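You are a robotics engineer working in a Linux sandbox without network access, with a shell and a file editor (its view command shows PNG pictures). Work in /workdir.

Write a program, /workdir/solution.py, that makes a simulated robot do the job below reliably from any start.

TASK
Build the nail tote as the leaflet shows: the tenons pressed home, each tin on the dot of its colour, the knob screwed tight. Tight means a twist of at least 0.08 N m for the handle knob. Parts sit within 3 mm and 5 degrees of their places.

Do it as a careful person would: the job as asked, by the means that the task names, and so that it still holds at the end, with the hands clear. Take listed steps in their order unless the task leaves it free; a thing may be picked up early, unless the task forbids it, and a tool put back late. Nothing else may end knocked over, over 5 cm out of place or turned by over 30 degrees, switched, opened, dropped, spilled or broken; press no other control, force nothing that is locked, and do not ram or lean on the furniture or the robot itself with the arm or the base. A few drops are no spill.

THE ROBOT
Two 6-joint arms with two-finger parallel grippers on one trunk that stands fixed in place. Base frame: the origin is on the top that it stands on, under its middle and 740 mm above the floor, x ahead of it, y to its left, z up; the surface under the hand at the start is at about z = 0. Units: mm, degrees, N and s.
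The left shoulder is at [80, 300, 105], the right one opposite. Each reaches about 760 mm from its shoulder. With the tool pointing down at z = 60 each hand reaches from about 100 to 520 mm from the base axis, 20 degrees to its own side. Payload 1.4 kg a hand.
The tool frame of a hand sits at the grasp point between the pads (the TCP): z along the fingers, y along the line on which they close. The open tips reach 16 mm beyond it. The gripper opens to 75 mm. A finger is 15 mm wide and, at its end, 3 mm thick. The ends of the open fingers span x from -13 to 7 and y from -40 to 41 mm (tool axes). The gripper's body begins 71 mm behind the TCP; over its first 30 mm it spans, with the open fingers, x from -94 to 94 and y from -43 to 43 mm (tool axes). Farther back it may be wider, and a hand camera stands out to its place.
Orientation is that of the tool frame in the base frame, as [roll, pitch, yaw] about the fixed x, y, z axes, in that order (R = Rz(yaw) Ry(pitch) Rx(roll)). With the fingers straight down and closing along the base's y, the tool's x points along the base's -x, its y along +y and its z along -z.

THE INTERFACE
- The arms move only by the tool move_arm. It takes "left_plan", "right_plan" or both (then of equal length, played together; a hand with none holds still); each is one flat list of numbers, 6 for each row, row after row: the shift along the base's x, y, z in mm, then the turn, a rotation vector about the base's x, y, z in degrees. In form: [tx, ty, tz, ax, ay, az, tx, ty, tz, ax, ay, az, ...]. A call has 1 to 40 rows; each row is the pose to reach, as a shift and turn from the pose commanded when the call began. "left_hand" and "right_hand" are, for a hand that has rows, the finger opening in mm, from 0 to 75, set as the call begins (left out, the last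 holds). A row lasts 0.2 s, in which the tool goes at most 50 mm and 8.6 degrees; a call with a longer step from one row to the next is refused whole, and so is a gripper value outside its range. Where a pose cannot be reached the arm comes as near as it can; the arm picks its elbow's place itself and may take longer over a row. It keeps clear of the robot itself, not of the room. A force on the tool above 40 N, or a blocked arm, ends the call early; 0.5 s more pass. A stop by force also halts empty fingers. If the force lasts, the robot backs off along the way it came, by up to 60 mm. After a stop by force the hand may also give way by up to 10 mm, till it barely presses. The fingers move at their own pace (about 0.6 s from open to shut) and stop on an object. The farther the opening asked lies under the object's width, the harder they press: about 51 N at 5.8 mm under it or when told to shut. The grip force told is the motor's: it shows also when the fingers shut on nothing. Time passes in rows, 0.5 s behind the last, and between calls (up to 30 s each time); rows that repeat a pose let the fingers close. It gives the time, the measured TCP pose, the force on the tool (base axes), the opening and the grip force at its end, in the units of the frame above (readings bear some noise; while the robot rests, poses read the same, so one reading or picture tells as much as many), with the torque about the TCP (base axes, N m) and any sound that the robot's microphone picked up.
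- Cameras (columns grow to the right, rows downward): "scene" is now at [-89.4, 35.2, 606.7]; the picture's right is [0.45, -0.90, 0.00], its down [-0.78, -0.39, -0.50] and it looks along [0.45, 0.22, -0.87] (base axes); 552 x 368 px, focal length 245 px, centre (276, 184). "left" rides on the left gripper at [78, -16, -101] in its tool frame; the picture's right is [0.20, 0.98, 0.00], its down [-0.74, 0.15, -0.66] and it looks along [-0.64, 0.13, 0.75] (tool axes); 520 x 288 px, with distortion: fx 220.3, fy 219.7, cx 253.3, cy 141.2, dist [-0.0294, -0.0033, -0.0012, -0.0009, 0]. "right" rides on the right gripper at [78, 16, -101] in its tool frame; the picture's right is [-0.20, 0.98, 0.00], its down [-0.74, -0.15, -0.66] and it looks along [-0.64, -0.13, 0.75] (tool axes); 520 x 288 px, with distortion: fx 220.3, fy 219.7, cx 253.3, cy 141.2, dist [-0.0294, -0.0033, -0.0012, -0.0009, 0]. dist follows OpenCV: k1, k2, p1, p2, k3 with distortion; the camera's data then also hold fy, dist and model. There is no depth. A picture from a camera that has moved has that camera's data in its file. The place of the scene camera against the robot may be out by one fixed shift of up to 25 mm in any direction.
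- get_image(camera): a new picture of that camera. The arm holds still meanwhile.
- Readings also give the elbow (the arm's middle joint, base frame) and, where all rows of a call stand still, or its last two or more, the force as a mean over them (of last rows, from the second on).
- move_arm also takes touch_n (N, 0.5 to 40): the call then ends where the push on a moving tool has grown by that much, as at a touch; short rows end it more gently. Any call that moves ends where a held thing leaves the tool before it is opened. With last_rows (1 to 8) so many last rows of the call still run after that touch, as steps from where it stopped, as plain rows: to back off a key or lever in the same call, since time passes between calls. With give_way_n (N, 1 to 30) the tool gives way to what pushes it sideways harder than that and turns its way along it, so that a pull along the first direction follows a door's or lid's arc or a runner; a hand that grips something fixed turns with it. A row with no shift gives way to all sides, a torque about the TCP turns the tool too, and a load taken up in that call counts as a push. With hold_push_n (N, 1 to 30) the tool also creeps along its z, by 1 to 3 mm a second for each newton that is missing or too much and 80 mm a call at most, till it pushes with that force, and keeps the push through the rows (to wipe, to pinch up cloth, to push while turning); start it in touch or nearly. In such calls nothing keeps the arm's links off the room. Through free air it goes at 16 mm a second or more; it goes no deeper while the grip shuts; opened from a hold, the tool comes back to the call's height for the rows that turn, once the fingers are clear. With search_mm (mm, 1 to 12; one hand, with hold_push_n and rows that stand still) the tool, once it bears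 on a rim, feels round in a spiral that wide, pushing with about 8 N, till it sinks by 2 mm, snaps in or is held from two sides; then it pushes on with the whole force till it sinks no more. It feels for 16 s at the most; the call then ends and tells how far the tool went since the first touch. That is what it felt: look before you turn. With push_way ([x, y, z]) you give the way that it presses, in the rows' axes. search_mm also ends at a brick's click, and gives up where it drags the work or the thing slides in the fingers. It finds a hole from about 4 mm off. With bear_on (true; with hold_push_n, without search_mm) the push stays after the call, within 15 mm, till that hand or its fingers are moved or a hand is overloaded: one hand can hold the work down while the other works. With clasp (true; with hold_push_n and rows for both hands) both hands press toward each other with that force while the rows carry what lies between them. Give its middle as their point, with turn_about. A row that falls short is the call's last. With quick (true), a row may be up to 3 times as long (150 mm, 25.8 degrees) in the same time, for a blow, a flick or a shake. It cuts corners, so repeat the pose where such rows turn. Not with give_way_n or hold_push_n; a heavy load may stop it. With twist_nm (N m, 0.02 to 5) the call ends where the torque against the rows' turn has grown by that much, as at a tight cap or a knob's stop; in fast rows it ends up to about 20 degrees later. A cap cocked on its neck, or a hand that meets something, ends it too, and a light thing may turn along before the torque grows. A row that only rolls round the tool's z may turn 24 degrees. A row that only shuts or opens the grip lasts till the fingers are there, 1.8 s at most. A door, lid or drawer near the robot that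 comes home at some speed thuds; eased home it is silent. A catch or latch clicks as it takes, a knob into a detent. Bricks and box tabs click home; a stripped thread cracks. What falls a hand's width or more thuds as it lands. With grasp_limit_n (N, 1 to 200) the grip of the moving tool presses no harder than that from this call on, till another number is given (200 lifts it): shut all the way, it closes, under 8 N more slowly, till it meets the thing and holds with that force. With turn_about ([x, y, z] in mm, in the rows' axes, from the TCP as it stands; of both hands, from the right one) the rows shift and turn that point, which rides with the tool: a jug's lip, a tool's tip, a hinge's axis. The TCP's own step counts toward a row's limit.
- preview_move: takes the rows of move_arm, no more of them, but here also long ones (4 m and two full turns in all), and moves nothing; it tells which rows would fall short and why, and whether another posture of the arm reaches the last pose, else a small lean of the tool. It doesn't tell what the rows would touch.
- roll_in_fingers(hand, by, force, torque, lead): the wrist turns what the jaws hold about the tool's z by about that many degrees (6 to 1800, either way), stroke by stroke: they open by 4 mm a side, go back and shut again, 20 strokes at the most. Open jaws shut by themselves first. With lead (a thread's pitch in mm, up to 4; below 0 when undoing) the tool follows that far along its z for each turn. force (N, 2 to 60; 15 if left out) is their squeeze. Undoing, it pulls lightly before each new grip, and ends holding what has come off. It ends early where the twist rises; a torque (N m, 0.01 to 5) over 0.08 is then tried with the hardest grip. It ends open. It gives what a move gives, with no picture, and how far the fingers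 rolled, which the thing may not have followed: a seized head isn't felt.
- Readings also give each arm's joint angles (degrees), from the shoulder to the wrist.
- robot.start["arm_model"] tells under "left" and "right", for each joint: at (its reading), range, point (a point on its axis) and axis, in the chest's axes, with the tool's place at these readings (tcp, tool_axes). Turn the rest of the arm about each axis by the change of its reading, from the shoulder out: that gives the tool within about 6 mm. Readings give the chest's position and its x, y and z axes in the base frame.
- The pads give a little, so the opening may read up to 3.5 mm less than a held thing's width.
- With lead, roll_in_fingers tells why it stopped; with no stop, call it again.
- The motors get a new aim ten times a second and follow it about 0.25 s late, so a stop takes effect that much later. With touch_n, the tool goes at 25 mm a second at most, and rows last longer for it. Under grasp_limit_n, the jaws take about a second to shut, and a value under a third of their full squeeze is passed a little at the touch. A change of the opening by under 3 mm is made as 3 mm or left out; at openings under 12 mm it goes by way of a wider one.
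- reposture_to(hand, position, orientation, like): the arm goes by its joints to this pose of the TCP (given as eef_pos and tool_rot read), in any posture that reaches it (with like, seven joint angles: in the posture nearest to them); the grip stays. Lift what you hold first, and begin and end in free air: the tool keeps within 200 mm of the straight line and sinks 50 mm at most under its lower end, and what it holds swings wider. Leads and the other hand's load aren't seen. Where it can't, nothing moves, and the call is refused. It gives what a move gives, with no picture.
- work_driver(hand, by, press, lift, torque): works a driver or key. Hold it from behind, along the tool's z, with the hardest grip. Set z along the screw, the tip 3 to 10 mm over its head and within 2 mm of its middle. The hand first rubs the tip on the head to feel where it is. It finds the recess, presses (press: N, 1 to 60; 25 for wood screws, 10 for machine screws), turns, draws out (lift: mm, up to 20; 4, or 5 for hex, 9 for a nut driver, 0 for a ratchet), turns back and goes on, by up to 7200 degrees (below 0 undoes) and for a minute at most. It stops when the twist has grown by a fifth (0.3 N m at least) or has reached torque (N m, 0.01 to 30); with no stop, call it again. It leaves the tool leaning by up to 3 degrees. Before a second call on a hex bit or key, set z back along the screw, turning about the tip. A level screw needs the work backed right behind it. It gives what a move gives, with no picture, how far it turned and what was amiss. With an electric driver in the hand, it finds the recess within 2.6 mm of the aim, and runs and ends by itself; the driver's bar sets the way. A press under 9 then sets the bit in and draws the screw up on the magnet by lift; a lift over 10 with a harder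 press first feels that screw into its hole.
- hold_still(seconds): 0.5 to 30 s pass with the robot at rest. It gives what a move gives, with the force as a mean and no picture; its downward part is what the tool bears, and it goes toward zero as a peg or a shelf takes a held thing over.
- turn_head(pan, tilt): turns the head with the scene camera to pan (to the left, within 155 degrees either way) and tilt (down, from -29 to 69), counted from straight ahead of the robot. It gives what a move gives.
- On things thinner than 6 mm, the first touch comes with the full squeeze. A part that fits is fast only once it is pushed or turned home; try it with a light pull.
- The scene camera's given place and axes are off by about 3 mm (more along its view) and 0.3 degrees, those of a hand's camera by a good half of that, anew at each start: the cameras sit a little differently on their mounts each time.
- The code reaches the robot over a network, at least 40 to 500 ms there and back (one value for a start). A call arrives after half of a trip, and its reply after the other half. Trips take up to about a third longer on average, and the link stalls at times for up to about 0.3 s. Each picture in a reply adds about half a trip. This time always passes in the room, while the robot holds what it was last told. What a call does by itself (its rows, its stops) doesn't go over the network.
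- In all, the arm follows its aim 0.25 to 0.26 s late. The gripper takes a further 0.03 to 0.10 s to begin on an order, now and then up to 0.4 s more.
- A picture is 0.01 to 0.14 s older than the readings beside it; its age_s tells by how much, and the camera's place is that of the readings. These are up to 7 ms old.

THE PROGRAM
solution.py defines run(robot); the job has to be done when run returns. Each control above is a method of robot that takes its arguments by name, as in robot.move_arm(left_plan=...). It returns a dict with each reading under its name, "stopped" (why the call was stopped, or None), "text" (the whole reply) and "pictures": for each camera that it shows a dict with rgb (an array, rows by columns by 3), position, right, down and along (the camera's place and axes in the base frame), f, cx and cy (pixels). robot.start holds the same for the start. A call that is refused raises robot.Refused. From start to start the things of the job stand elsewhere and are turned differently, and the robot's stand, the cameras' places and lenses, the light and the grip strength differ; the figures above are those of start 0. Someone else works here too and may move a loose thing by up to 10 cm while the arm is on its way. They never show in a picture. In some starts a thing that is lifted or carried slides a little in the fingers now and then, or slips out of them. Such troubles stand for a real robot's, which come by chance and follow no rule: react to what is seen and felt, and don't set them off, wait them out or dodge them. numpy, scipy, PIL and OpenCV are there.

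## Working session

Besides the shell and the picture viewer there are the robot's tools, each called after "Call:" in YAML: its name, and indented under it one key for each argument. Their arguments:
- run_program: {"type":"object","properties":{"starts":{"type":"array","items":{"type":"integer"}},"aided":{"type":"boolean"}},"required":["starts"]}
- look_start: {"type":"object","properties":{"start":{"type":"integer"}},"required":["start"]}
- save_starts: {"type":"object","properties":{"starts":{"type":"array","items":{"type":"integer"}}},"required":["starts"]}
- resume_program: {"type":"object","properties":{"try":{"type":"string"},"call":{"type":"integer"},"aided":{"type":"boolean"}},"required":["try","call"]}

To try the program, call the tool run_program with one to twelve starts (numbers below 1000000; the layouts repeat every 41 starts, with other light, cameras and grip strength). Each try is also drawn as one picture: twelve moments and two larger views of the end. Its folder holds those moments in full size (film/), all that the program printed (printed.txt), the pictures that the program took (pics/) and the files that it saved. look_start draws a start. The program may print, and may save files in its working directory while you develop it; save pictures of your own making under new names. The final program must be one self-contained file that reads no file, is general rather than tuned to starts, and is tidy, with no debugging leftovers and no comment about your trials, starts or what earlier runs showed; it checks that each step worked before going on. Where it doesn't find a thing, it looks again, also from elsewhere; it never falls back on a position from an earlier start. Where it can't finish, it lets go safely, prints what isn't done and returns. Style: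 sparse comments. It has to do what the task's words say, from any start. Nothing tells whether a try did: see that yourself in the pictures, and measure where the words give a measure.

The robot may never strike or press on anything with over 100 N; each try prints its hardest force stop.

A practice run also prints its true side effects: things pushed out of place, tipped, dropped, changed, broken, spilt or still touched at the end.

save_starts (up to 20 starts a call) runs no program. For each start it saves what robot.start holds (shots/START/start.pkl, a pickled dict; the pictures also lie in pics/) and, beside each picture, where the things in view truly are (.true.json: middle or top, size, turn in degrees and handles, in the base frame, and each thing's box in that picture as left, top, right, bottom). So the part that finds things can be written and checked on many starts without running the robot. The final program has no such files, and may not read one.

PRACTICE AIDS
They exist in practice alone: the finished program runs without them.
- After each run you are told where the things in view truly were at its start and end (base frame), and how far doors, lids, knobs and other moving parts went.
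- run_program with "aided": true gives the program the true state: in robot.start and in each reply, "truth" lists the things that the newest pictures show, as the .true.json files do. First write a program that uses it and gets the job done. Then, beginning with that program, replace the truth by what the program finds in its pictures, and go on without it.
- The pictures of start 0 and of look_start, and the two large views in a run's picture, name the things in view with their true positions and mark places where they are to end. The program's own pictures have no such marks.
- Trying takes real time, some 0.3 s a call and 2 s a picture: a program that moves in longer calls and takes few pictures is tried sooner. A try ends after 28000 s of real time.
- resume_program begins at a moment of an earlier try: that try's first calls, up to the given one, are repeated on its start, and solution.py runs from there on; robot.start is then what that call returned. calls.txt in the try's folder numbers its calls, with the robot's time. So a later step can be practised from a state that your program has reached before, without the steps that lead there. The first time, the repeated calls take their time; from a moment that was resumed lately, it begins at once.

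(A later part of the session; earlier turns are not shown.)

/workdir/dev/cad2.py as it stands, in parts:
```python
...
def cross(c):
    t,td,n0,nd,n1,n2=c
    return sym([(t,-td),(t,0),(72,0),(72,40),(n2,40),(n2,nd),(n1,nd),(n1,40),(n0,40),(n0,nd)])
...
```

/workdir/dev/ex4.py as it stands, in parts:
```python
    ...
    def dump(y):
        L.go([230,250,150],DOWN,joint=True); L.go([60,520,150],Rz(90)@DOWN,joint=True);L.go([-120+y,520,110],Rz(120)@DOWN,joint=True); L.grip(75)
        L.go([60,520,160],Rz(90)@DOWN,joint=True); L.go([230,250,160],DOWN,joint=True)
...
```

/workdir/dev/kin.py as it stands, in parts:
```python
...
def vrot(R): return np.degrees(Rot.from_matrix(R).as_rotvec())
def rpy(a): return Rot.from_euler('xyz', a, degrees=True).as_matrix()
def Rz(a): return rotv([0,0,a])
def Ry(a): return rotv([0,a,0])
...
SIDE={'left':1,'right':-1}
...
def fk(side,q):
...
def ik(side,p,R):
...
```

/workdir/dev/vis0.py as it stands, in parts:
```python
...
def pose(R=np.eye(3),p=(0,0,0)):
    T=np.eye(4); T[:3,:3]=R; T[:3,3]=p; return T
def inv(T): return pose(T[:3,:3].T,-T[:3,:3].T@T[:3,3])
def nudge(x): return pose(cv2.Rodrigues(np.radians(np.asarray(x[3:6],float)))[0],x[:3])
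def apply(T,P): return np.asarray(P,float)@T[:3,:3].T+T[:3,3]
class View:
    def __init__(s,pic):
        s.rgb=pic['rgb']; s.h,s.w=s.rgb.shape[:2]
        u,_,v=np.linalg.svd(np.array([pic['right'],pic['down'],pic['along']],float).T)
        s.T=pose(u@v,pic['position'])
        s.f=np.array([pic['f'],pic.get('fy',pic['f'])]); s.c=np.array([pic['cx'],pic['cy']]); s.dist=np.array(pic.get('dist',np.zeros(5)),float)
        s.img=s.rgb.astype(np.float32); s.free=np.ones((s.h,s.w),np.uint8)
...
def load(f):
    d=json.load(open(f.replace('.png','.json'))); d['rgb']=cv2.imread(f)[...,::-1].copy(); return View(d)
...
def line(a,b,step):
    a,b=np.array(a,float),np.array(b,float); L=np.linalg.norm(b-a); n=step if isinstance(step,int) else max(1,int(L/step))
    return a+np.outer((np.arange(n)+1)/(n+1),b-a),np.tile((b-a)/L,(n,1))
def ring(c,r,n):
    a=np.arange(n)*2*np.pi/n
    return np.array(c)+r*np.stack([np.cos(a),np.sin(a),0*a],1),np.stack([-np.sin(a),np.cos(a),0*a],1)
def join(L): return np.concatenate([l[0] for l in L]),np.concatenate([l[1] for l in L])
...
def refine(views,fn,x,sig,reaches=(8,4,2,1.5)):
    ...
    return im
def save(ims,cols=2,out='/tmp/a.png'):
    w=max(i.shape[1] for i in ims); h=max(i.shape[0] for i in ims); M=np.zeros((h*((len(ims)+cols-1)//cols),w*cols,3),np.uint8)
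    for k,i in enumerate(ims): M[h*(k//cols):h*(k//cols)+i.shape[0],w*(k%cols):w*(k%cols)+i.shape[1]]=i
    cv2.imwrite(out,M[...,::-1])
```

```bash
cd /workdir/dev; cat > k2.py <<'EOF'
from vis0 import *
import pickle,sys
np.set_printoptions(precision=2,suppress=True,linewidth=200)
def floor_model():
    dx,dy,r,s1,w1,s2,w2,l1,l2=[62.5,29,11,31,8,96,12,60,60]; L=[]
    for x in (-dx,0,dx):
        for y in (-dy,dy): L.append(ring([x,y,0],r,20))
    def rect(x,a,b,n,m):
        C=[[x-a,-b,0],[x+a,-b,0],[x+a,b,0],[x-a,b,0]]
        return [line(C[i],C[(i+1)%4],(n,m)[i%2]) for i in range(4)]
    for s in (-1,1): L+=rect(s*s1,w1/2,l1/2,3,12)+rect(s*s2,w2/2,l2/2,3,12)
    return join(L+rect(0,117.7,74.7,40,25))
P,D=floor_model(); res={}
for run in ('008_start3','008_start10'):
    out=pickle.load(open(f'../runs/{run}/cal.pkl','rb')); rows=[]
    for side,d,pic,truth,cp,cR in out:
        t=[t for t in truth if t['name']=='tote floor'][0]; F=pose(Rz(t['yaw']),t['centre'][:2]+[14])
        v=View(pic)
        g=cv2.GaussianBlur(v.img,(0,0),1.5); m=((g.max(2)-g.min(2)<16)&(g.max(2)<110)).astype(np.uint8)
        n,l=cv2.connectedComponents(cv2.morphologyEx(m,cv2.MORPH_OPEN,np.ones((3,3)))); m=np.isin(l,[k for k in set(l[-1]) if k]).astype(np.uint8)
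        v.free=1-cv2.dilate(m,np.ones((11,11)))
        def fn(x):
            T=nudge(x)@inv(v.T)@F; return [(apply(T,P),D@T[:3,:3].T)]
        best=None
        for dx in (-6,-3,0,3,6):
          for dy in (-6,-3,0,3,6):
            x,s,r=refine([v],fn,[0,0,0,dx,dy,0],[20]*6,(12,6,3,1.5)); sc=1/np.prod(s)
            if best is None or sc>best[0]: best=(sc,x,r)
        Tc=v.T@inv(nudge(best[1])); Tt=pose(rpy(d[side+'_tool_rot']),d[side+'_eef_pos']); X=inv(Tt)@v.T; True_=Tc@inv(X)
        q=ik(side,Tt[:3,3],Tt[:3,:3]); qt=ik(side,True_[:3,3],True_[:3,:3])
        print(side[0],q.round(0),qt-q,True_[:3,3]-Tt[:3,3],(ik(side,cp,cR)-q).round(1),'%.0e'%best[0])
        rows.append((side,q,Tt,True_,ik(side,cp,cR),X,best[0]))
    res[run]=rows; print(X)
pickle.dump(res,open('k2.pkl','wb'))
EOF
time python3 k2.py | cut -c1-175 | awk 'NR<=14 || (NR>=47 && NR<=60)'
```

```text
l [54. -2. 96. 71. 86. 23.] [ 2.04 -1.76  0.55 -1.58  1.06  1.21] [-5.25 -6.25  5.78] [ 0.2 -1.2  1.4 -1.8 -0.8 -0.8] 2e+04
l [ 43.   2.  93.  77.  91. -16.] [ 1.82 -2.36  1.12 -1.6   0.12  0.87] [-5.71 -6.74  5.26] [-0.4  0.8 -1.5  1.6  0.8 -2.7] 4e+03
l [ 43. -18. 122.  51.  83.  27.] [ 2.2  -2.75  0.79 -1.04  1.47  0.83] [-5.   -3.78  7.46] [ 0.4 -0.4  0.7 -2.3 -1.   2.5] 1e+05
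l [ 49. -18. 118.  66.  97.  51.] [ 2.75 -1.92  0.13 -0.77  0.71  1.58] [-5.83 -7.56  6.61] [ 0.4  0.1 -1.   1.7  1.5  2.3] 6e+04
l [ 48. -38. 134.  49.  87.  34.] [ 3.63 -2.77  0.21 -0.33  2.3   1.62] [-7.24 -4.01  8.32] [-0.5 -0.1  1.2 -2.5 -1.3 -1.7] 1e+05
l [ 64. -25. 122.  53.  99.  44.] [ 3.5  -1.41 -0.21 -0.57  1.77  1.76] [-9.22 -6.96  8.31] [ 0.4  0.8 -1.3  2.5  2.6  2.4] 8e+04
l [ 64. -22. 127.  54. 112.  82.] [ 3.71 -0.97 -0.46  0.22  1.53  2.48] [-9.53 -8.39  7.54] [0.5 0.7 1.  0.2 1.3 2.5] 6e+04
l [ 76.   2. 102.  69. 122. 102.] [ 2.72  0.4  -1.09  0.14  0.72  2.2 ] [-10.82 -10.75   4.4 ] [ 0.4  0.4 -0.9  2.6  1.9  2.4] 4e+04
l [ 30. -21. 122.  64.  82.  41.] [ 2.03 -2.99  0.68 -1.02  0.81  1.04] [-3.82 -4.22  6.38] [-0.7 -0.7  1.2 -1.8 -2.8 -3.5] 3e+04
l [ 34. -31. 132.  51.  79.  23.] [ 2.12 -3.42  0.72 -0.6   1.16  1.02] [-4.74 -2.94  7.29] [ 0.  -0.4  1.  -2.  -0.1 -2.1] 6e+04
l [ 46.  -4. 103.  67.  89.  64.] [ 1.97 -1.97  0.52 -1.44  0.68  0.9 ] [-4.94 -6.88  7.44] [ 0.5  0.6 -1.2  1.8  1.   2.6] 2e+04
l [ 66. -36. 138.  45.  99.  -4.] [ 3.87 -1.8  -0.04 -0.11  2.26  2.16] [-7.91 -5.26  7.05] [ 0.3 -0.3  0.9 -1.9  0.8 -2.1] 1e+05
l [ 56.  12.  95.  76. 105.  57.] [ 2.26 -1.27  0.34 -1.48 -0.    1.07] [ -7.09 -11.23   3.87] [-0.5  0.9 -1.4  1.6  0.7  2.1] 2e+05
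l [ 61.  -2. 102.  69. 108.  92.] [ 2.67 -0.71 -0.37 -0.5   0.98  1.68] [-7.96 -9.59  6.56] [ 0.4 -1.   1.2 -1.6  1.   2.4] 3e+04
r [69. 23. 72. 72. 97. 77.] [-1.58  1.64 -0.69  2.36  0.24 -2.54] [  9.02 -11.68  -9.9 ] [-0.   0.8 -0.4 -1.2  0.8  1.5] 4e+04
r [ 63.  15.  95.  42.  87. -10.] [-0.92  2.16 -1.27  2.76  0.39 -1.89] [  5.55  -9.16 -10.77] [-0.5 -2.   1.5 -1.8 -1.  -2.3] 3e+05
r [ 77.  21.  75.  73. 115.  36.] [-1.9   1.24  0.11  1.31  0.22 -2.67] [ 12.24 -11.17  -7.57] [ 0.5  1.6 -1.9  1.6  1.1  1.4] 4e+04
r [ 76.  22.  81.  55. 109. -16.] [-1.06  1.48  0.01  1.6   0.37 -2.09] [  8.05  -9.23 -10.27] [-0.5  0.3  0.8 -1.2 -0.7 -1.3] 2e+04
r [ 75.  24.  81.  54. 114.  12.] [-1.32  1.57 -0.43  1.64  0.04 -2.58] [ 9.29 -9.58 -9.13] [-0.7  1.1  1.1 -1.2  1.1  2.3] 2e+05
r [ 71.   8. 106.  31. 105. -30.] [-1.15  1.84 -0.42  1.96 -0.12 -2.13] [  6.58  -8.67 -12.42] [-0.4 -1.2  1.  -2.  -1.2 -2.6] 2e+05
r [ 75.  42.  51.  76. 111.  49.] [-1.67  2.19 -1.9   2.71  0.35 -2.37] [ 12.98 -11.29  -8.28] [ 0.3  1.1 -0.8  1.7  1.   2.6] 4e+05
r [ 66.  18.  96.  36. 103.  93.] [-1.65  1.91 -0.9   2.35 -0.11 -2.77] [  9.25 -11.58 -15.33] [-0.  -1.6  1.2 -1.3 -0.7  1.4] 5e+04
r [ 55.   3. 107.  45.  78.  75.] [-1.54  2.35 -1.02  2.3   0.27 -2.46] [  7.35  -8.95 -12.74] [-0.5 -1.   1.1  1.  -2.6 -2.2] 2e+04
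r [65. 20. 83. 53. 87. 27.] [-1.47  2.05 -1.33  2.71  0.22 -2.06] [  9.36 -10.23 -10.25] [ 0.4  1.4 -1.7  1.4  0.9 -1.3] 1e+05
r [ 69.   1. 111.  41.  96.  97.] [-2.56  1.73 -0.21  1.87 -0.53 -3.28] [ 11.66 -12.47 -14.13] [ 0.7 -1.2  0.8 -1.2  1.1  2.7] 2e+04
r [ 73.  22.  81.  60. 109.  37.] [-1.82  1.63 -0.57  1.87  0.05 -2.3 ] [ 11.42 -11.34  -9.01] [ 0.5  1.2 -1.1  1.2  1.1 -2.4] 1e+05
r [58. 20. 81. 64. 86. 45.] [-1.2   2.29 -1.48  2.67  0.56 -2.22] [ 6.79 -9.74 -9.57] [-0.2 -1.9  0.8  0.8 -2.   1.5] 4e+04
r [65. 18. 91. 45. 82. -8.] [-1.31  2.07 -1.15  2.88  0.43 -1.89] [  8.24 -10.95 -11.08] [ 0.5 -1.6  0.9 -1.6 -0.9 -2.1] 3e+05
real	0m23.833s
user	0m23.757s
sys	0m0.130s
```

```bash
cd /workdir/dev; cat > k3.py <<'EOF'
from vis0 import *
import pickle
from scipy.optimize import least_squares
np.set_printoptions(precision=2,suppress=True,linewidth=200)
res=pickle.load(open('k2.pkl','rb'))
def grav(side,q):
    p,R,(sh,el,wr,w5)=fk(side,q); A=Rz(-SIDE[side]*q[0]); ax=A[:,1]; g=np.array([0,0,-9.81])
    hand=w5+R[:,2]*60
    ms=[(1.3,(sh+el)/2),(1.0,(el+wr)/2),(.45,(wr+w5)/2),(1.0,hand)]
    t=lambda o,k,a:sum(m*np.cross(c-o,g)@a for m,c in ms[k:])/1000
    B=A@Ry(q[1]+q[2]+q[3])
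    return np.array([t(sh,0,ax),t(el,1,ax),t(wr,2,ax),t(w5,3,-SIDE[side]*B[:,0])])
for run,rows in res.items():
  for side in ('left','right'):
    R=[r for r in rows if r[0]==side and r[6]>1e3]
    for name,use in (('off',[1,0,0,0,0]),('off+cam',[1,0,1,0,0]),('off+base+cam',[1,1,1,0,0]),('+sag',[1,1,1,1,0]),('+play',[1,1,1,1,1])):
        mask=np.repeat(use,[6,6,6,4,6])
        sig=np.r_[[2]*6,[5]*3,[1.5]*3,[2]*3,[.2]*3,[.3]*4,[.3]*6]
        def f(x):
            x=x*mask; o=[]
            for _,q,Tt,Tr,qc,X,_ in R:
                dq=x[:6]+np.r_[0,x[18:22]*grav(side,q),0]+x[22:28]*np.tanh((qc-q)*3)
                b=pose(p=[60,300*SIDE[side],0]); 
                T=b@nudge(x[6:12])@inv(b)@pose(*fk(side,q+dq)[1::-1])@inv(pose(*fk(side,q)[1::-1]))@Tt@nudge(x[12:18])
                o.append(np.r_[(T[:3,3]-Tr[:3,3])/.5,vrot(T[:3,:3]@Tr[:3,:3].T)/.15])
            return np.r_[np.ravel(o),x/sig]
        s=least_squares(f,np.zeros(28)); r=s.fun[:-28].reshape(-1,6)*[.5,.5,.5,.15,.15,.15]
        print(run[4:],side,len(R),name,np.sqrt((r**2).mean(0)))
        if name in('+play',): print('    off',s.x[:6],'base',s.x[6:12],'cam',s.x[12:18],'\n    sag',s.x[18:22],'play',s.x[22:])
EOF
python3 k3.py
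```

```text
start3 left 14 off [1.98 2.13 1.91 0.51 0.58 0.3 ]
start3 left 14 off+cam [0.97 1.25 1.28 0.35 0.28 0.2 ]
start3 left 14 off+base+cam [0.54 0.49 0.31 0.17 0.1  0.17]
start3 left 14 +sag [0.54 0.48 0.3  0.16 0.1  0.16]
start3 left 14 +play [0.34 0.3  0.27 0.1  0.08 0.06]
    off [-0.07  0.21 -0.83 -1.99 -0.37 -0.96] base [-7.89  0.13 -1.62 -0.02 -0.77  0.04] cam [ 1.5  -0.75 -3.96  0.13 -0.12  0.02] 
    sag [0.03 0.06 0.15 0.17] play [-0.17 -0.    0.04 -0.01 -0.23 -0.15]
start3 right 14 off [1.46 0.62 1.14 0.28 0.4  0.27]
start3 right 14 off+cam [0.97 0.53 1.11 0.26 0.33 0.28]
start3 right 14 off+base+cam [0.77 0.42 0.33 0.12 0.1  0.25]
start3 right 14 +sag [0.76 0.4  0.29 0.11 0.11 0.24]
start3 right 14 +play [0.51 0.27 0.23 0.08 0.07 0.14]
    off [-0.09 -0.58 -0.34 -1.82 -0.21 -0.63] base [-7.72 -1.64 -0.56 -1.1  -0.52 -0.05] cam [ 0.12  1.34 -0.41  0.1  -0.   -0.02] 
    sag [0.04 0.06 0.15 0.12] play [-0.19 -0.04 -0.02 -0.05 -0.11 -0.17]
start10 left 14 off [2.18 2.92 4.83 0.24 0.84 0.24]
start10 left 14 off+cam [1.51 2.45 4.81 0.26 0.82 0.25]
start10 left 14 off+base+cam [1.42 2.15 4.46 0.28 0.8  0.17]
start10 left 14 +sag [1.43 2.12 4.36 0.22 0.77 0.18]
start10 left 14 +play [1.58 2.   3.65 0.19 0.76 0.22]
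    off [-0.82 -0.4  -3.4  -1.38 -3.05  2.89] base [-4.11  2.02 -4.3  -0.4  -0.78  0.46] cam [-2.14 -0.42 -3.2  -0.    0.08 -0.03] 
    sag [ 0.08  0.81 -0.21  0.66] play [ 0.01  0.17 -0.42 -0.54  0.11 -0.26]
start10 right 14 off [2.15 1.33 1.18 0.28 0.18 0.26]
start10 right 14 off+cam [1.18 1.   0.65 0.28 0.16 0.25]
start10 right 14 off+base+cam [1.03 0.56 0.37 0.14 0.08 0.21]
start10 right 14 +sag [1.   0.57 0.32 0.12 0.08 0.21]
start10 right 14 +play [0.4  0.24 0.23 0.06 0.07 0.06]
    off [-0.07 -0.59  0.29  2.56 -0.02 -0.78] base [12.22 -2.02 -2.12 -1.03 -0.31 -0.04] cam [-2.06  0.9   1.38  0.06  0.05 -0.01] 
    sag [0.02 0.03 0.13 0.1 ] play [-0.23 -0.08 -0.02 -0.05 -0.05 -0.13]
```

```bash
cd /workdir/dev
mkdir -p src; cat > src/a_geom.py <<'EOF'
"""Builds the nail tote: floor, cross dividers, ends, long divider, sides, tins, rod, knob.

Lengths are in mm, angles in degrees, poses are 4 x 4 matrices in the base frame.
"""
import itertools

import cv2
import numpy as np


# ---------------------------------------------------------------- geometry

def rotv(v):
    return cv2.Rodrigues(np.radians(np.asarray(v, float)))[0]


def vrot(R):
    v = np.array([R[2, 1] - R[1, 2], R[0, 2] - R[2, 0], R[1, 0] - R[0, 1]]) / 2
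    s, c = np.linalg.norm(v), (np.trace(R) - 1) / 2
    if s < 1e-6:
        return np.degrees(v if c > 0 else cv2.Rodrigues(R)[0].ravel())
    return np.degrees(v * np.arctan2(s, c) / s)


def Rx(a):
    return rotv([a, 0, 0])


def Ry(a):
    return rotv([0, a, 0])


def Rz(a):
    return rotv([0, 0, a])


def pose(R=np.eye(3), p=(0, 0, 0)):
    T = np.eye(4)
    T[:3, :3], T[:3, 3] = R, p
    return T


def shift(x, y, z):
    return pose(p=(x, y, z))


def inv(T):
    return pose(T[:3, :3].T, -T[:3, :3].T @ T[:3, 3])


def nudge(v):
    return pose(rotv(v[3:]), v[:3])


def offset(T):
    return np.r_[T[:3, 3], vrot(T[:3, :3])]


def apply(T, P):
    return np.asarray(P, float) @ T[:3, :3].T + T[:3, 3]


def norm(v):
    return np.linalg.norm(v, axis=-1)


def unit(v):
    return v / np.maximum(norm(v), 1e-9)[..., None]


def wrap(a, period=360):
    return (a + period / 2) % period - period / 2


def heading(v):
    return np.degrees(np.arctan2(v[1], v[0]))


def blend(A, B, t):
    turn = rotv(t * vrot(B[:3, :3] @ A[:3, :3].T))
    return pose(turn @ A[:3, :3], A[:3, 3] + t * (B[:3, 3] - A[:3, 3]))


def down(yaw=0.0, tilt=0.0):
    """Fingers down, the camera looking toward yaw; tilt swings the fingers that way."""
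    return Rz(yaw) @ Ry(-tilt) @ np.diag([-1.0, 1.0, -1.0])


# ---------------------------------------------------------------- arm kinematics

SIGN = {"left": 1, "right": -1}
UPPER_ARM, FOREARM, FOREARM_BEND, WRIST = 264.0, 252.2, 13.78, 74.0
HAND = np.array([44.0, 0.0, 165.7])
LIMITS = np.array([[-148, 173], [-88, 118], [24, 175], [-88, 88], [2, 178], [-118, 118]], float)


def arm_base(side):
    return np.array([60.0, 300.0 * SIGN[side], 105.0])


def links(side, q):
    """The tool's pose, and the places of shoulder, elbow and both wrist joints."""
    s = SIGN[side]
    A = Rz(-s * q[0])
    shoulder = arm_base(side) + A[:, 0] * 20
    elbow = shoulder + A @ Ry(q[1])[:, 2] * UPPER_ARM
    wrist = elbow + A @ Ry(q[1] + q[2] - FOREARM_BEND)[:, 2] * FOREARM
    B = A @ Ry(q[1] + q[2] + q[3])
    knuckle = wrist + B[:, 2] * WRIST
    R = B @ Rx(-s * (q[4] - 90)) @ Rz(-s * q[5])
    return pose(R, knuckle + R @ HAND), (shoulder, elbow, wrist, knuckle)


def fk(side, q):
    return links(side, q)[0]


def ik(side, T):
    """Joint angles for a tool pose; the elbow comes out straight where the pose is too far."""
    s, R = SIGN[side], T[:3, :3]
    w = T[:3, 3] - R @ HAND - arm_base(side)
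    swing = heading(w)
    A = Rz(swing)
    w, z = w @ A, R[:, 2] @ A
    pitch = (np.degrees(np.arctan2(z[0], z[2])) + 60) % 360 - 60
    bend = np.degrees(np.arcsin(np.clip(-z[1], -1, 1)))
    u = w - [20, 0, 0] - Ry(pitch)[:, 2] * WRIST
    e = np.arccos(np.clip((u @ u - UPPER_ARM ** 2 - FOREARM ** 2) / (2 * UPPER_ARM * FOREARM), -1, 1))
    q1 = np.degrees(np.arctan2(u[0], u[2]) - np.arctan2(FOREARM * np.sin(e), UPPER_ARM + FOREARM * np.cos(e)))
    q2 = np.degrees(e) + FOREARM_BEND
    roll = heading(((A @ Ry(pitch) @ Rx(bend)).T @ R)[:, 0])
    return np.array([-s * swing, q1, q2, pitch - q1 - q2, 90 - s * bend, -s * roll])


def slack(q):
    return min((q - LIMITS[:, 0]).min(), (LIMITS[:, 1] - q).min())


def jacobian(side, q):
    """Shift (mm) and turn (degrees) of the TCP, in base axes, for each degree of each joint."""
    T, (shoulder, elbow, wrist, knuckle) = links(side, q)
    s = SIGN[side]
    B = Rz(-s * q[0]) @ Ry(q[1] + q[2] + q[3])
    axes = np.array([[0, 0, -s], B[:, 1], B[:, 1], B[:, 1], -s * B[:, 0], -s * T[:3, 2]])
    points = np.array([arm_base(side), shoulder, elbow, wrist, knuckle, knuckle])
    return np.vstack([np.radians(np.cross(axes, T[:3, 3] - points)).T, axes.T])


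def sag(side, q):
    """How far the links bend under their own weight, joint by joint."""
    T, (shoulder, elbow, wrist, knuckle) = links(side, q)
    B = Rz(-SIGN[side] * q[0]) @ Ry(q[1] + q[2] + q[3])
    at = np.array([(shoulder + elbow) / 2, (elbow + wrist) / 2, (wrist + knuckle) / 2, knuckle + 60 * T[:3, 2]])
    weight = np.array([13.0, 10.0, 4.4, 10.0])
    joints = zip((shoulder, elbow, wrist, knuckle), (B[:, 1],) * 3 + (-SIGN[side] * B[:, 0],))
    torque = [weight[k:] @ (at[k:] - p) @ [a[1], -a[0], 0] / 1000 for k, (p, a) in enumerate(joints)]
    return np.r_[0, np.array([0.04, 0.05, 0.14, 0.12]) * torque, 0]


EOF
cat > src/b_shapes.py <<'EOF'
# ---------------------------------------------------------------- the parts

class Prism:
    """A flat outline drawn out from low to high along the z of frame, with points along its edges."""

    def __init__(self, outline, low, high, frame=np.eye(4), holes=(), marks=()):
        self.frame, self.low, self.high = frame, low, high
        outline = np.array(outline, float)
        self.corner = outline.min(0) - 20
        mask = np.zeros(np.ceil((outline.max(0) + 20 - self.corner) * 2).astype(int)[::-1], np.uint8)
        for k, loop in enumerate([outline, *holes]):
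            cv2.fillPoly(mask, [np.round((np.array(loop) - self.corner) * 32).astype(np.int32)], int(k == 0), shift=4)
        self.field = (cv2.distanceTransform(1 - mask, cv2.DIST_L2, 5) - cv2.distanceTransform(mask, cv2.DIST_L2, 5)) / 2
        self.centre = apply(frame, [*(outline.min(0) + outline.max(0)) / 2, (low + high) / 2])
        self.radius = norm(np.r_[np.ptp(outline, axis=0), high - low]) / 2
        rows = []
        for loop in [outline, *[np.array(h, float)[::-1] for h in holes]]:
            rows += self.edge_points(loop)
        up = np.array([0.0, 0.0, 1.0])
        for loop in marks:
            for a, b in zip(loop, np.roll(loop, -1, 0)):
                rows += self.along(np.r_[a, high], np.r_[b, high], up, up, np.zeros(3), np.zeros(3), 2)
        rows = np.array(rows)
        self.points = apply(frame, rows[:, :3])
        self.way, self.n1, self.n2, self.w1, self.w2 = (rows[:, k:k + 3] @ frame[:3, :3].T for k in range(3, 18, 3))
        self.kind, self.step = rows[:, 18], rows[:, 19]

    @staticmethod
    def along(a, b, n1, n2, w1, w2, kind):
        length = norm(b - a)
        n = max(1, int(round(length / 2.5)))
        inset = min(0.8, length / 4) / length
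        return [np.r_[a + (b - a) * (inset + (1 - 2 * inset) * (k + 0.5) / n), unit(b - a), n1, n2, w1, w2, kind,
                      length / n] for k in range(n)]

    def edge_points(self, loop):
        """Kind 0 shows only as a silhouette, 1 is a crease, 2 a flat mark; w1, w2 span the faces at the edge."""
        rows, up, depth = [], np.array([0.0, 0.0, 1.0]), self.high - self.low
        loop = np.c_[loop, np.zeros(len(loop))]
        for a, b, c in zip(loop, np.roll(loop, -1, 0), np.roll(loop, -2, 0)):
            n1, n2 = np.cross(unit(b - a), up), np.cross(unit(c - b), up)
            for z, s in ((self.low, -1), (self.high, 1)):
                rows += self.along(a + z * up, b + z * up, n1, s * up, -s * depth * up, -15 * n1, 1)
            rows += self.along(b + self.low * up, b + self.high * up, n1, n2, a - b, c - b, int(n1 @ n2 < 0.8))
        return rows

    def distance(self, P):
        P = apply(inv(self.frame), P)
        cell = (P[..., :2] - self.corner) * 2
        inside = np.clip(cell, 0, np.array(self.field.shape[::-1]) - 1)
        index = np.round(inside).astype(int)
        flat = self.field[index[..., 1], index[..., 0]]
        flat = np.where(flat > 0, np.hypot(flat, 0) + norm(cell - inside) / 2 * 0.8, flat)
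        tall = np.maximum(self.low - P[..., 2], P[..., 2] - self.high)
        return np.where((flat > 0) & (tall > 0), np.hypot(flat, tall), np.maximum(flat, tall))

    def hides(self, eye, P):
        """Which of the points the prism hides from the eye."""
        out = np.zeros(len(P), bool)
        ray = unit(P - eye)
        near = np.flatnonzero(norm(np.cross(ray, self.centre - eye)) < self.radius)
        if len(near):
            o, d = apply(inv(self.frame), eye), ray[near] @ self.frame[:3, :3]
            box = np.array([[*(self.corner + 19), self.low],
                            [*(self.corner - 19 + np.array(self.field.shape[::-1]) / 2), self.high]])
            t = (box[:, None] - o) / np.where(abs(d) < 1e-9, 1e-9, d)
            t0, t1 = t.min(0).max(1), np.minimum(t.max(0).min(1), norm(P[near] - eye) - 1)
            near, t0, t1 = near[t0 < t1], t0[t0 < t1], t1[t0 < t1]
            t = t0[:, None] + (t1 - t0)[:, None] * np.linspace(0.03, 0.97, 14)
            out[near] = (self.distance(eye + ray[near][:, None] * t[..., None]) < -0.6).any(1)
        return out


def circle(r, x=0.0, y=0.0, n=40):
    a = np.arange(n) * 2 * np.pi / n
    return np.c_[x + r * np.cos(a), y + r * np.sin(a)]


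def rectangle(w, h, x=0.0, y=0.0):
    return np.array([[-w, -h], [w, -h], [w, h], [-w, h]]) / 2 + [x, y]


def panel(half, thickness, holes=()):
    """An upright board, x along it and z up, from the right half of its outline."""
    outline = list(half) + [(-x, z) for x, z in half[::-1]]
    return [Prism(outline, -thickness / 2, thickness / 2, pose(Rx(90)), holes)]


def notch(x, width, mouth, way=1):
    a, b = x - way * width / 2, x + way * width / 2
    return [(a, mouth), (a, 20), (b, 20), (b, mouth)]


def spindle(radius, start, stop):
    return Prism(circle(radius), start, stop, pose(Ry(90)))


# The tote's own frame lies in the middle of the floor's top face, with x toward the knob.
FLOOR_TOP, CROSS_X, END_X, SIDE_Y, ROD_Z = 14.0, 31.0, 96.0, 58.0, 132.0
TIN_RADIUS, TIN_HEIGHT = 20.5, 58.0
DOTS = {"white": (-62.5, 29), "black": (0, 29), "orange": (62.5, 29),
        "red": (-62.5, -29), "yellow": (0, -29), "blue": (62.5, -29)}
FOOT = [(30, -12), (30, 0), (72, 0), (72, 40)] + notch(SIDE_Y, 8.8, 40, -1)
SHAPES = {
    "floor": [Prism(rectangle(235.5, 149.5), -FLOOR_TOP, 0,
                    marks=[circle(11, *at, n=24) for at in DOTS.values()]
                    + [rectangle(w, 60, s * x) for x, w in ((CROSS_X, 8), (END_X, 12)) for s in (-1, 1)])],
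    "cross": panel(FOOT + [(4.3, 40), (4.3, 20)], 8),
    "end": panel(FOOT + [(46, 40), (22, 120), (20, 140), (10, 154)], 12, [circle(8.5, 0, ROD_Z, 24)]),
    "long": panel(notch(CROSS_X, 8.8, 0) + [(89, 0), (89, 40)], 8),
    "side": panel(notch(CROSS_X, 8.8, 0) + notch(END_X, 12.8, 0) + [(115, 0), (115, 40)], 8),
    "rod": [spindle(13, -113, -105), spindle(8, -105, 101), spindle(3, 101, 113)],
    "tin": [Prism(circle(TIN_RADIUS), 0, TIN_HEIGHT)],
    "knob": [Prism(circle(14), 0, 12)],
}


EOF
cat > src/c_vision.py <<'EOF'
# ---------------------------------------------------------------- pictures

class View:
    """One picture, with its lens and the camera's pose as it was read."""

    def __init__(self, camera, picture):
        self.camera, self.rgb = camera, np.ascontiguousarray(picture["rgb"])
        self.height, self.width = self.rgb.shape[:2]
        u, _, v = np.linalg.svd(np.array([picture[k] for k in ("right", "down", "along")], float).T)
        self.read = pose(u @ v, picture["position"])
        self.focal = np.array([picture["f"], picture.get("fy", picture["f"])], float)
        self.centre = np.array([picture["cx"], picture["cy"]]) - 0.5
        self.lens = np.array(picture.get("dist", np.zeros(5)), float)
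        self.image = self.rgb.astype(np.float32)
        self.image *= np.clip(150 / max(np.percentile(self.image.max(2), 60), 1), 0.8, 2.5)
        self.free = np.zeros((self.height, self.width), np.uint8)
        self.free[3:-3, 3:-3] = 1
        self.slopes = {}

    def pixel(self, P):
        xy = P[..., :2] / np.maximum(P[..., 2:], 1.0)
        x, y = xy[..., 0], xy[..., 1]
        k1, k2, p1, p2 = self.lens[:4]
        r = np.minimum(x * x + y * y, 2.6)
        gain = 1 + r * (k1 + r * k2)
        bent = [x * gain + 2 * p1 * x * y + p2 * (r + 2 * x * x), y * gain + 2 * p2 * x * y + p1 * (r + 2 * y * y)]
        return np.stack(bent, -1) * self.focal + self.centre

    def ray(self, uv):
        uv = np.asarray(uv, float)
        P = np.concatenate([(uv - self.centre) / self.focal, np.ones(uv.shape[:-1] + (1,))], -1)
        for _ in range(5):
            P[..., :2] += (uv - self.pixel(P)) / self.focal
        return P

    @staticmethod
    def sample(image, uv):
        grid = uv.reshape(len(uv), -1, 2).astype(np.float32)
        out = cv2.remap(image, grid[..., 0], grid[..., 1], cv2.INTER_LINEAR, borderMode=cv2.BORDER_CONSTANT)
        return out.reshape(uv.shape[:-1] + image.shape[2:])

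    def mask(self, P):
        """Leaves out what lies behind the hull of these points, given in the camera's axes."""
        hull = cv2.convexHull(np.round(np.clip(self.pixel(P), -3000, 3000)).astype(np.int32))
        cv2.fillConvexPoly(self.free, hull, 0)
        cv2.polylines(self.free, [hull], True, 0, 9)

    def edges(self, uv, normal, reach):
        """Places and strengths of the colour steps along each normal."""
        s = np.arange(-reach - 1, reach + 1.01, 0.5)
        line = uv[:, None] + normal[:, None] * s[:, None]
        across = normal[:, None, ::-1] * [-1, 1]
        profile = sum(self.sample(self.image, line + k * across) for k in (-1, 0, 1)) / 3
        step = norm(profile[:, 2:] - profile[:, :-2])
        a, b, c = step[:, :-2], step[:, 1:-1], step[:, 2:]
        peak = (b > a) & (b >= c) & (b > 7)
        place = s[2:-2] + peak * 0.25 * (a - c) / np.minimum(a - 2 * b + c, -1e-6)
        return place, peak * np.minimum(b / 35, 1)

    def edginess(self, uv, normal, blur):
        """From 0 to 1: how plainly an edge with this normal runs near each pixel."""
        if blur not in self.slopes:
            smooth = cv2.GaussianBlur(self.image, (0, 0), 0.7)
            gx, gy = (cv2.Sobel(smooth, cv2.CV_32F, k, 1 - k) / 8 for k in (1, 0))
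            xx, xy, yy = (gx * gx).sum(2), (gx * gy).sum(2), (gy * gy).sum(2)
            field = np.dstack([xx - yy, 2 * xy]) / (xx + yy + 150)[..., None] * self.free[..., None]
            self.slopes[blur] = cv2.GaussianBlur(field, (0, 0), blur)
        f = self.sample(self.slopes[blur], uv)
        nx, ny = normal[..., 0], normal[..., 1]
        return f[..., 0] * (nx * nx - ny * ny) + f[..., 1] * 2 * nx * ny


def gripper_hulls(opening):
    """Corner points of both fingers and of the gripper's body, in the tool frame."""
    finger = np.array([[7, 0, 9], [-7, 0, 9], [7, 3, 9], [-7, 3, 9], [9, 0, -60], [9, 26, -56], [9, 22, -42],
                       [-60, 0, -55], [-60, 20, -55]]) + [0, opening / 2, 0]
    body = [[x, y, z] for x in (-94, 8) for y in (-50, 50) for z in (-56, -80)]
    return [finger, finger * [1, -1, 1], np.array(body, float)]


class Outline:
    """The edge points of a shape that a camera can see, in the camera's axes."""

    def __init__(self, view, shape, T, blockers):
        eye, rows = inv(T)[:3, 3], []
        for prism in shape:
            look = eye - prism.points
            front1, front2 = (look * prism.n1).sum(1) > 0, (look * prism.n2).sum(1) > 0
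            i = np.flatnonzero((front1 != front2) | (front1 & front2 & (prism.kind > 0)))
            P = apply(T, prism.points[i])
            uv = view.pixel(P)
            ahead = P + prism.way[i] @ T[:3, :3].T * 0.2
            along = view.pixel(ahead) - uv
            normal = unit(along)[:, ::-1] * [-1, 1]
            spans = [abs(((view.pixel(P + w[i] @ T[:3, :3].T) - uv) * normal).sum(1)) for w in (prism.w1, prism.w2)]
            crease = front1[i] & front2[i] & (prism.kind[i] == 1)
            weight = np.minimum(norm(along) * 5 * prism.step[i] / 3, 1) * np.where(crease, 0.6, 1)
            keep = (P[:, 2] > 25) & ~(crease & (np.minimum(*spans) < 2.5)) & (weight > 0.05)
            keep &= (uv > 0).all(1) & (uv < [view.width, view.height]).all(1)
            rows.append(np.c_[P, ahead, weight][keep])
        rows = np.concatenate(rows)
        if len(rows):
            rows = rows[view.sample(view.free, view.pixel(rows[:, :3])) > 0]
        for prism, frame in blockers:
            if len(rows):
                back = inv(frame)
                rows = rows[~prism.hides(back[:3, 3], apply(back, rows[:, :3]))]
        self.points, self.ahead, self.weight = rows[:, :3], rows[:, 3:6], rows[:, 6]


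EOF
cat > src/d_world.py <<'EOF'
# ---------------------------------------------------------------- what is known

class World:
    """A Kalman filter over the poses of all things and the errors of arms and cameras.

    Each node has six unknowns. A thing's pose is kept in the frame of its parent: the table (None),
    the floor of the tote, or the hand that holds it.
    """

    PLAY = np.array([0.2, 0.05, 0.0, 0.04, 0.13, 0.15])
    WOBBLE = np.array([0.15, 0.12, 0.12, 0.15, 0.2, 0.2])

    def __init__(self):
        self.index, self.P = {}, np.zeros((0, 0))
        self.value, self.parent, self.kind = {}, {}, {}
        self.joints, self.opening, self.mount = {}, {}, {}
        self.put("scene", np.eye(4), [4, 4, 4, 0.4, 0.4, 0.4])
        for side in SIGN:
            self.put(side + " base", np.eye(4), [10, 6, 3, 0.9, 0.9, 0.5])
            self.put(side + " camera", np.eye(4), [1.5, 1.5, 2, 0.2, 0.2, 0.2])
            self.put(side + " zero", np.zeros(6), [0.8, 0.8, 1.2, 2.2, 1.8, 1.8])
            self.put(side + " wobble", np.zeros(6), self.WOBBLE)

    def put(self, name, value, sigma, parent=None, kind=None):
        if name not in self.index:
            self.index[name] = slice(len(self.P), len(self.P) + 6)
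            self.P = np.pad(self.P, (0, 6))
        i = self.index[name]
        self.P[i], self.P[:, i] = 0, 0
        self.value[name], self.parent[name] = value, parent
        self.doubt(name, sigma)
        if kind:
            self.kind[name] = kind

    def doubt(self, name, sigma):
        i = self.index[name]
        self.P[i, i] += np.diag(np.square(sigma)) + 1e-6 * np.eye(6)

    def hang(self, name, parent, sigma, T=None):
        T = self.where(name) if T is None else T
        self.put(name, inv(self.where(parent)) @ T, sigma, parent)

    def arm_moved(self, side, q, lag, opening):
        """New joint readings: the part of the error that belongs to one posture fades."""
        joints = q + sag(side, q) - self.PLAY * np.tanh(3 * lag)
        if side in self.joints:
            moved = abs(joints - self.joints[side])
            keep = np.exp(-np.minimum(moved, 0.5) / 2 - moved.max() / 25)
            i = self.index[side + " wobble"]
            self.P[i] *= keep[:, None]
            self.P[:, i] *= keep
            self.doubt(side + " wobble", self.WOBBLE * np.sqrt(1 - keep ** 2))
            self.value[side + " wobble"] = self.value[side + " wobble"] * keep
        self.joints[side], self.opening[side] = joints, opening

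    def base(self, side):
        at = shift(*arm_base(side))
        return at @ self.value[side + " base"] @ inv(at)

    def where(self, name):
        if name is None:
            return np.eye(4)
        if name in SIGN:
            return self.base(name) @ fk(name, self.joints[name] + self.value[name + " zero"]
                                        + self.value[name + " wobble"])
        return self.where(self.parent[name]) @ self.value[name]

    def reading_for(self, side, T):
        """The joint readings at which the tool truly has this pose."""
        q = ik(side, inv(self.base(side)) @ T) - self.value[side + " zero"]
        return q - sag(side, q)

    def eye(self, view):
        if view.camera == "scene":
            return view.read @ self.value["scene"]
        return self.where(view.camera) @ self.mount[view.camera] @ self.value[view.camera + " camera"]

    def chain(self, name):
        if name in SIGN:
            return [name + " base", name + " zero", name + " wobble"]
        return [name] + self.chain(self.parent[name]) if name else []

    def correct(self, name, d):
        v = self.value[name]
        self.value[name] = v + d if v.ndim == 1 else v @ nudge(d)

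    def slope(self, nodes, function):
        """How a pose, given by function, shifts and turns for each unknown."""
        A, back = np.zeros((6, len(self.P))), inv(function())
        for name in set(nodes):
            kept = self.value[name]
            for k in range(6):
                self.correct(name, np.eye(6)[k] * 0.01)
                A[:, self.index[name].start + k] = offset(function() @ back) / 0.01
                self.value[name] = kept
        return A

    def spread(self, name, frame):
        """The standard errors of a thing's pose against another, along its own axes."""
        A = self.slope(self.chain(name) + self.chain(frame), lambda: inv(self.where(name)) @ self.where(frame))
        return np.sqrt(np.diag(A @ self.P @ A.T))

    def update(self, d, P):
        for name, i in self.index.items():
            self.correct(name, d[i])
        self.P = (P + P.T) / 2

    def outlines(self, view, names):
        back = inv(self.eye(view))
        frames = {name: back @ self.where(name) for name in self.kind}
        blockers = [(prism, T) for name, T in frames.items() for prism in SHAPES[self.kind[name]]]
        return {name: Outline(view, SHAPES[self.kind[name]], frames[name], blockers) for name in names}

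    def prepare(self, view):
        back = inv(self.eye(view))
        for side in SIGN:
            for hull in gripper_hulls(self.opening[side]):
                P = apply(back @ self.where(side), hull)
                if P[:, 2].min() > 15:
                    view.mask(P)
        return view

    def observe(self, view, names, least=0.35):
        """Fits the edges of these things to the picture. Returns, for each, the share that matched."""
        seen = {k: o for k, o in self.outlines(view, names).items() if o.weight.sum() > 6}
        if not seen:
            return {}
        fit = EdgeFit(self, view, seen)
        z, cover, share, H = fit.best()
        if cover < least:
            return {}
        self.update(fit.root @ z, self.P - fit.root @ (np.eye(len(z)) - np.linalg.inv(H)) @ fit.root.T)
        return share


class EdgeFit:
    """Moves the outlines of some things onto the edges of one picture, as far as the filter allows."""

    def __init__(self, world, view, seen):
        self.view, self.names = view, list(seen)
        own = ["scene"] if view.camera == "scene" else world.chain(view.camera) + [view.camera + " camera"]
        A = np.vstack([world.slope(own + world.chain(k), lambda k=k: inv(world.eye(view)) @ world.where(k))
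                       for k in seen])
        variance, axes = np.linalg.eigh(A @ world.P @ A.T)
        use = variance > 1e-7
        self.root = world.P @ A.T @ axes[:, use] / np.sqrt(variance[use])
        self.moves = (A @ self.root).reshape(len(seen), 6, -1)
        self.owner = np.concatenate([np.full(len(o.weight), k) for k, o in enumerate(seen.values())])
        self.points, self.ahead, self.weight = (np.concatenate([getattr(o, field) for o in seen.values()])
                                                for field in ("points", "ahead", "weight"))

    def project(self, z):
        """Pixels, edge normals and the pixels' slopes against z."""
        P, Q = self.points.copy(), self.ahead.copy()
        for k, move in enumerate(self.moves):
            i, T = self.owner == k, nudge(move @ z)
            P[i], Q[i] = apply(T, P[i]), apply(T, Q[i])
        uv = self.view.pixel(P)
        normal = unit(self.view.pixel(Q) - uv)[:, ::-1] * [-1, 1]
        D = np.stack([self.view.pixel(P + 0.1 * e) - uv for e in np.eye(3)], -1) / 0.1
        D = np.concatenate([D, np.radians(np.cross(P[:, None], D))], -1)
        return uv, normal, D @ self.moves[self.owner]

    def guesses(self):
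        """Starting points: a grid along the least certain directions, best matches first."""
        uv, normal, D = self.project(np.zeros(self.root.shape[1]))
        J = (D * normal[..., None]).sum(1)
        variance, axes = np.linalg.eigh(J.T @ (J * self.weight[:, None]) / self.weight.sum())
        size = np.sqrt(np.maximum(variance[::-1], 0))
        wide = min(int((size > 1.2).sum()), 3)
        out = [np.zeros(len(size))]
        if wide:
            step = max(1.5, np.prod(6 * size[:wide] / 3500 ** (1 / wide)) ** (1 / wide))
            ticks = [np.arange(-np.ceil(3 * s / step), np.ceil(3 * s / step) + 1) * step / s for s in size[:wide]]
            grid = np.array(list(itertools.product(*ticks)))
            grid = grid[norm(grid) < 3.8]
            Z = grid @ axes[:, ::-1][:, :wide].T
            i = np.unique(np.searchsorted(np.cumsum(self.weight), np.linspace(0, self.weight.sum() - 0.01, 300)))
            rest = norm(size[wide:])
            blur = float(np.clip(round(max(step / 1.5, rest)), 1, 4))
            score = self.view.edginess(uv[i] + np.einsum("nak,gk->gna", D[i], Z), normal[i], blur).mean(1)
            score -= 0.002 * norm(grid) ** 2
            for _ in range(4):
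                k = score.argmax()
                out.append(Z[k])
                score[norm((grid - grid[k]) * size[:wide]) < 2.2 * step] = -9
            return out, float(np.clip(2 * max(step, rest) + 1, 3, 10))
        return out, float(np.clip(3 * norm(size), 2, 5))

    def descend(self, z, reach):
        for reach in [r for r in (reach, reach / 1.6, reach / 2.5) if r > 1.7] + [1.5, 1.2]:
            uv, normal, D = self.project(z)
            J = (D * normal[..., None]).sum(1)
            place, strength = self.view.edges(uv, normal, np.ceil(reach) + 1)
            strength *= self.view.sample(self.view.free, uv)[:, None]
            start, rows = z, np.arange(len(uv))
            for _ in range(3):
                miss = place - (J @ (z - start))[:, None]
                match = strength / (1 + (miss / (0.6 * reach)) ** 2) ** 2
                k = match.argmax(1)
                w = match[rows, k] * self.weight * 2.5 / max(1.0, reach / 1.5) ** 2
                H = J.T @ (J * w[:, None]) + np.eye(len(z))
                z = z + np.linalg.solve(H, J.T @ (w * miss[rows, k]) - z)
        return z, match[rows, k], H

    def best(self):
        starts, reach = self.guesses()
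        z, match, H = max((self.descend(z, reach) for z in starts),
                          key=lambda r: r[1] @ self.weight - 0.4 * r[0] @ r[0])
        share = {name: np.average(match[self.owner == k], weights=self.weight[self.owner == k])
                 for k, name in enumerate(self.names)}
        return z, np.average(match, weights=self.weight), share, H


EOF
cat > lib.py <<'EOF'
import glob,os,pickle,json,time
_d=os.path.dirname(os.path.abspath(__file__))
exec(compile(''.join(open(f).read() for f in sorted(glob.glob(_d+'/src/*.py'))),'all.py','exec'))
np.set_printoptions(precision=2,suppress=True,linewidth=200)
def loadpic(f):
    d=json.load(open(f.replace('.png','.json'))); d['rgb']=cv2.imread(f)[...,::-1].copy(); return View(f.split('_')[-1][:-4],d)
def overlay(w,v,names,k=2,mask=True):
    im=cv2.resize(v.rgb,None,fx=k,fy=k,interpolation=cv2.INTER_CUBIC)
    if mask:
        for c in cv2.findContours(cv2.resize(v.free,None,fx=k,fy=k,interpolation=0),cv2.RETR_LIST,cv2.CHAIN_APPROX_NONE)[0]: cv2.polylines(im,[c],True,(255,0,255))
    for o in w.outlines(v,names).values():
        for u in v.pixel(o.points): cv2.circle(im,(int((u[0]+.5)*k),int((u[1]+.5)*k)),1 if k>2 else 0,(0,255,255),-1)
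    return im if v.camera=='scene' else im[::-1,::-1]
def save(ims,cols=2,out='/tmp/a.png'):
    w=max(i.shape[1] for i in ims); h=max(i.shape[0] for i in ims); M=np.zeros((h*((len(ims)+cols-1)//cols),w*cols,3),np.uint8)
    for k,i in enumerate(ims): M[h*(k//cols):h*(k//cols)+i.shape[0],w*(k%cols):w*(k%cols)+i.shape[1]]=i
    cv2.imwrite(out,M[...,::-1])
def readpose(d,side):
    r,p,y=d[side+'_tool_rot']; return pose(Rz(y)@Ry(p)@Rx(r),d[side+'_eef_pos'])
def from_truth(w,truth,sig=.5):
    cnt={}
    for t in truth:
        n=t['name']; c=np.array(t['centre']); s=[sig,sig,.1,.1,.1,sig]
        def num(k): cnt[k]=cnt.get(k,0)+1; return '%s %d'%(k,cnt[k])
        if n=='tote floor': w.put('floor',pose(Rz(t['yaw']),c+[0,0,7]),s,kind='floor')
        elif n=='long divider': w.put('long',pose(Rz(t['yaw']),c-[0,0,20]),s,kind='long')
        elif n=='tote side': w.put(num('side'),pose(Rz(t['yaw']),c-[0,0,20]),s,kind='side')
        elif n=='cross divider': w.put(num('cross'),pose(Rz(t['yaw']+90),c-[0,0,14]),s,kind='cross')
        elif n=='tote end': w.put(num('end'),pose(Rz(t['yaw']+90),c-[0,0,71]),s,kind='end')
        elif n=='handle rod': w.put('rod',pose(Rz(-90),c),[1,1,1,.1,.5,.5],kind='rod')
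        elif n.endswith('tin'): w.put(n.split()[0],pose(p=c-[0,0,29]),s,kind='tin')
        elif n=='handle knob': w.put('knob',pose(p=c-[0,0,11]),s,kind='knob')
EOF
cat > t1.py <<'EOF'
from lib import *
ims=[]
for run,st in (('008_start3',3),('008_start10',10)):
    out=pickle.load(open(f'../runs/{run}/cal.pkl','rb')); w=World()
    from_truth(w,json.load(open(f'../shots/{st}/pics/000_scene.true.json'))['things'])
    for n,(side,d,pic,truth,cp,cR) in enumerate(out):
        for s in SIGN:
            q=ik(s,readpose(d,s)); w.arm_moved(s,q,ik(s,pose(cR,cp))-q if s==side else 0*q,d[s+'_gripper_width'])
        v=View(side,pic); w.mount[side]=inv(readpose(d,side))@v.read; w.prepare(v); t=time.time(); b=w.where(side)
        r=w.observe(v,['floor'] if n%14<2 else [k for k in w.kind])
        if n%14<5: print(side[0],offset(inv(b)@w.where(side)),'%.1fs'%(time.time()-t),' '.join('%s %.2f'%(k[:2],x) for k,x in r.items()))
        if n in(3,6,17,20) and st==3: ims.append(overlay(w,v,list(w.kind),3)[:,200:1300])
save(ims)
EOF
python3 t1.py
```

```text
l [ -1.24 -10.46  -6.77   0.97  -3.09   1.22] 0.1s fl 0.86
l [ 1.21  0.15  0.03  0.26  0.11 -0.02] 0.1s fl 0.93
l [ 1.19  0.17  0.11 -0.01 -0.06  0.14] 0.2s fl 0.92 lo 0.60 si 0.93 si 0.79 re 0.56 ye 0.45 bl 0.41 bl 0.46 or 0.48 ro 0.49 cr 0.44 cr 0.70
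l [-0.91 -1.73  1.37  0.06  0.15 -0.23] 0.3s fl 0.84 lo 0.58 si 0.87 si 0.67 re 0.50 ye 0.62 bl 0.39 bl 0.54 ro 0.48 cr 0.51 cr 0.59 en 0.44 en 0.55
l [-0.26  0.87  0.63  0.04  0.09 -0.04] 0.1s fl 0.86 lo 0.50 si 0.82 si 0.52 re 0.53 ye 0.48 bl 0.37 bl 0.58 ro 0.41 cr 0.58 cr 0.56 en 0.55
r [ 8.45  6.17 -1.15 -1.86 -0.98 -0.92] 0.1s fl 0.84
r [ 0.28 -0.82 -0.1   0.19 -0.13  0.13] 0.1s fl 0.87
r [-0.61 -0.59  0.5   0.14  0.1   0.1 ] 0.2s fl 0.85 lo 0.61 si 0.76 si 0.84 ye 0.25 wh 0.57 or 0.48 ro 0.24 cr 0.56
r [-1.37 -0.85  0.06 -0.02 -0.13  0.21] 0.3s fl 0.90 lo 0.60 si 0.91 re 0.50 ye 0.38 bl 0.46 bl 0.45 ro 0.54 cr 0.55 cr 0.66 en 0.49 en 0.59
r [-0.59  0.06 -0.2  -0.04  0.07  0.09] 0.1s fl 0.86 lo 0.61 si 0.90 si 0.85 ye 0.43 bl 0.18 wh 0.71 bl 0.32 ro 0.36 cr 0.58 cr 0.60 en 0.48
l [ 2.72 -8.   -5.5   3.12 -1.12 -3.72] 0.1s fl 0.81
l [-0.67  0.64 -1.47  0.15 -0.23  0.07] 0.1s fl 0.87
l [-0.61 -1.09 -0.53  0.26 -0.42  0.38] 0.2s fl 0.82 lo 0.48 si 0.84 si 0.28 re 0.31 ye 0.67 or 0.55 ro 0.28 cr 0.40 cr 0.40 en 0.50
l [ 0.26  1.25  1.42 -0.22  0.37 -0.32] 0.2s fl 0.75 lo 0.47 si 0.84 si 0.31 re 0.26 ye 0.49 bl 0.50 ro 0.28 cr 0.41 cr 0.47 en 0.57
l [ 0.2   0.51 -0.19 -0.   -0.1  -0.16] 0.2s fl 0.75 lo 0.49 si 0.77 si 0.44 or 0.39 ro 0.28 cr 0.42 cr 0.44 en 0.46 en 0.49
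r [ -9.55 -10.77   6.16   2.93   0.14  -1.25] 0.1s fl 0.82
r [-0.65  2.07 -0.51 -0.05  0.01 -0.16] 0.1s fl 0.86
r [-0.02 -1.04  0.08  0.1   0.2   0.17] 0.2s fl 0.84 lo 0.53 si 0.80 si 0.51 re 0.43 or 0.45 ro 0.35 cr 0.54 cr 0.74 en 0.46 en 0.56
r [ 0.55  0.64  0.41 -0.22 -0.01 -0.1 ] 0.2s fl 0.86 lo 0.57 si 0.84 si 0.83 ro 0.28 cr 0.58 cr 0.68 en 0.53 kn 0.43
r [-0.65 -0.41  0.29  0.05 -0.14  0.06] 0.2s fl 0.80 lo 0.57 si 0.84 si 0.64 ro 0.31 cr 0.50 cr 0.48 en 0.60 en 0.28 kn 0.34
```

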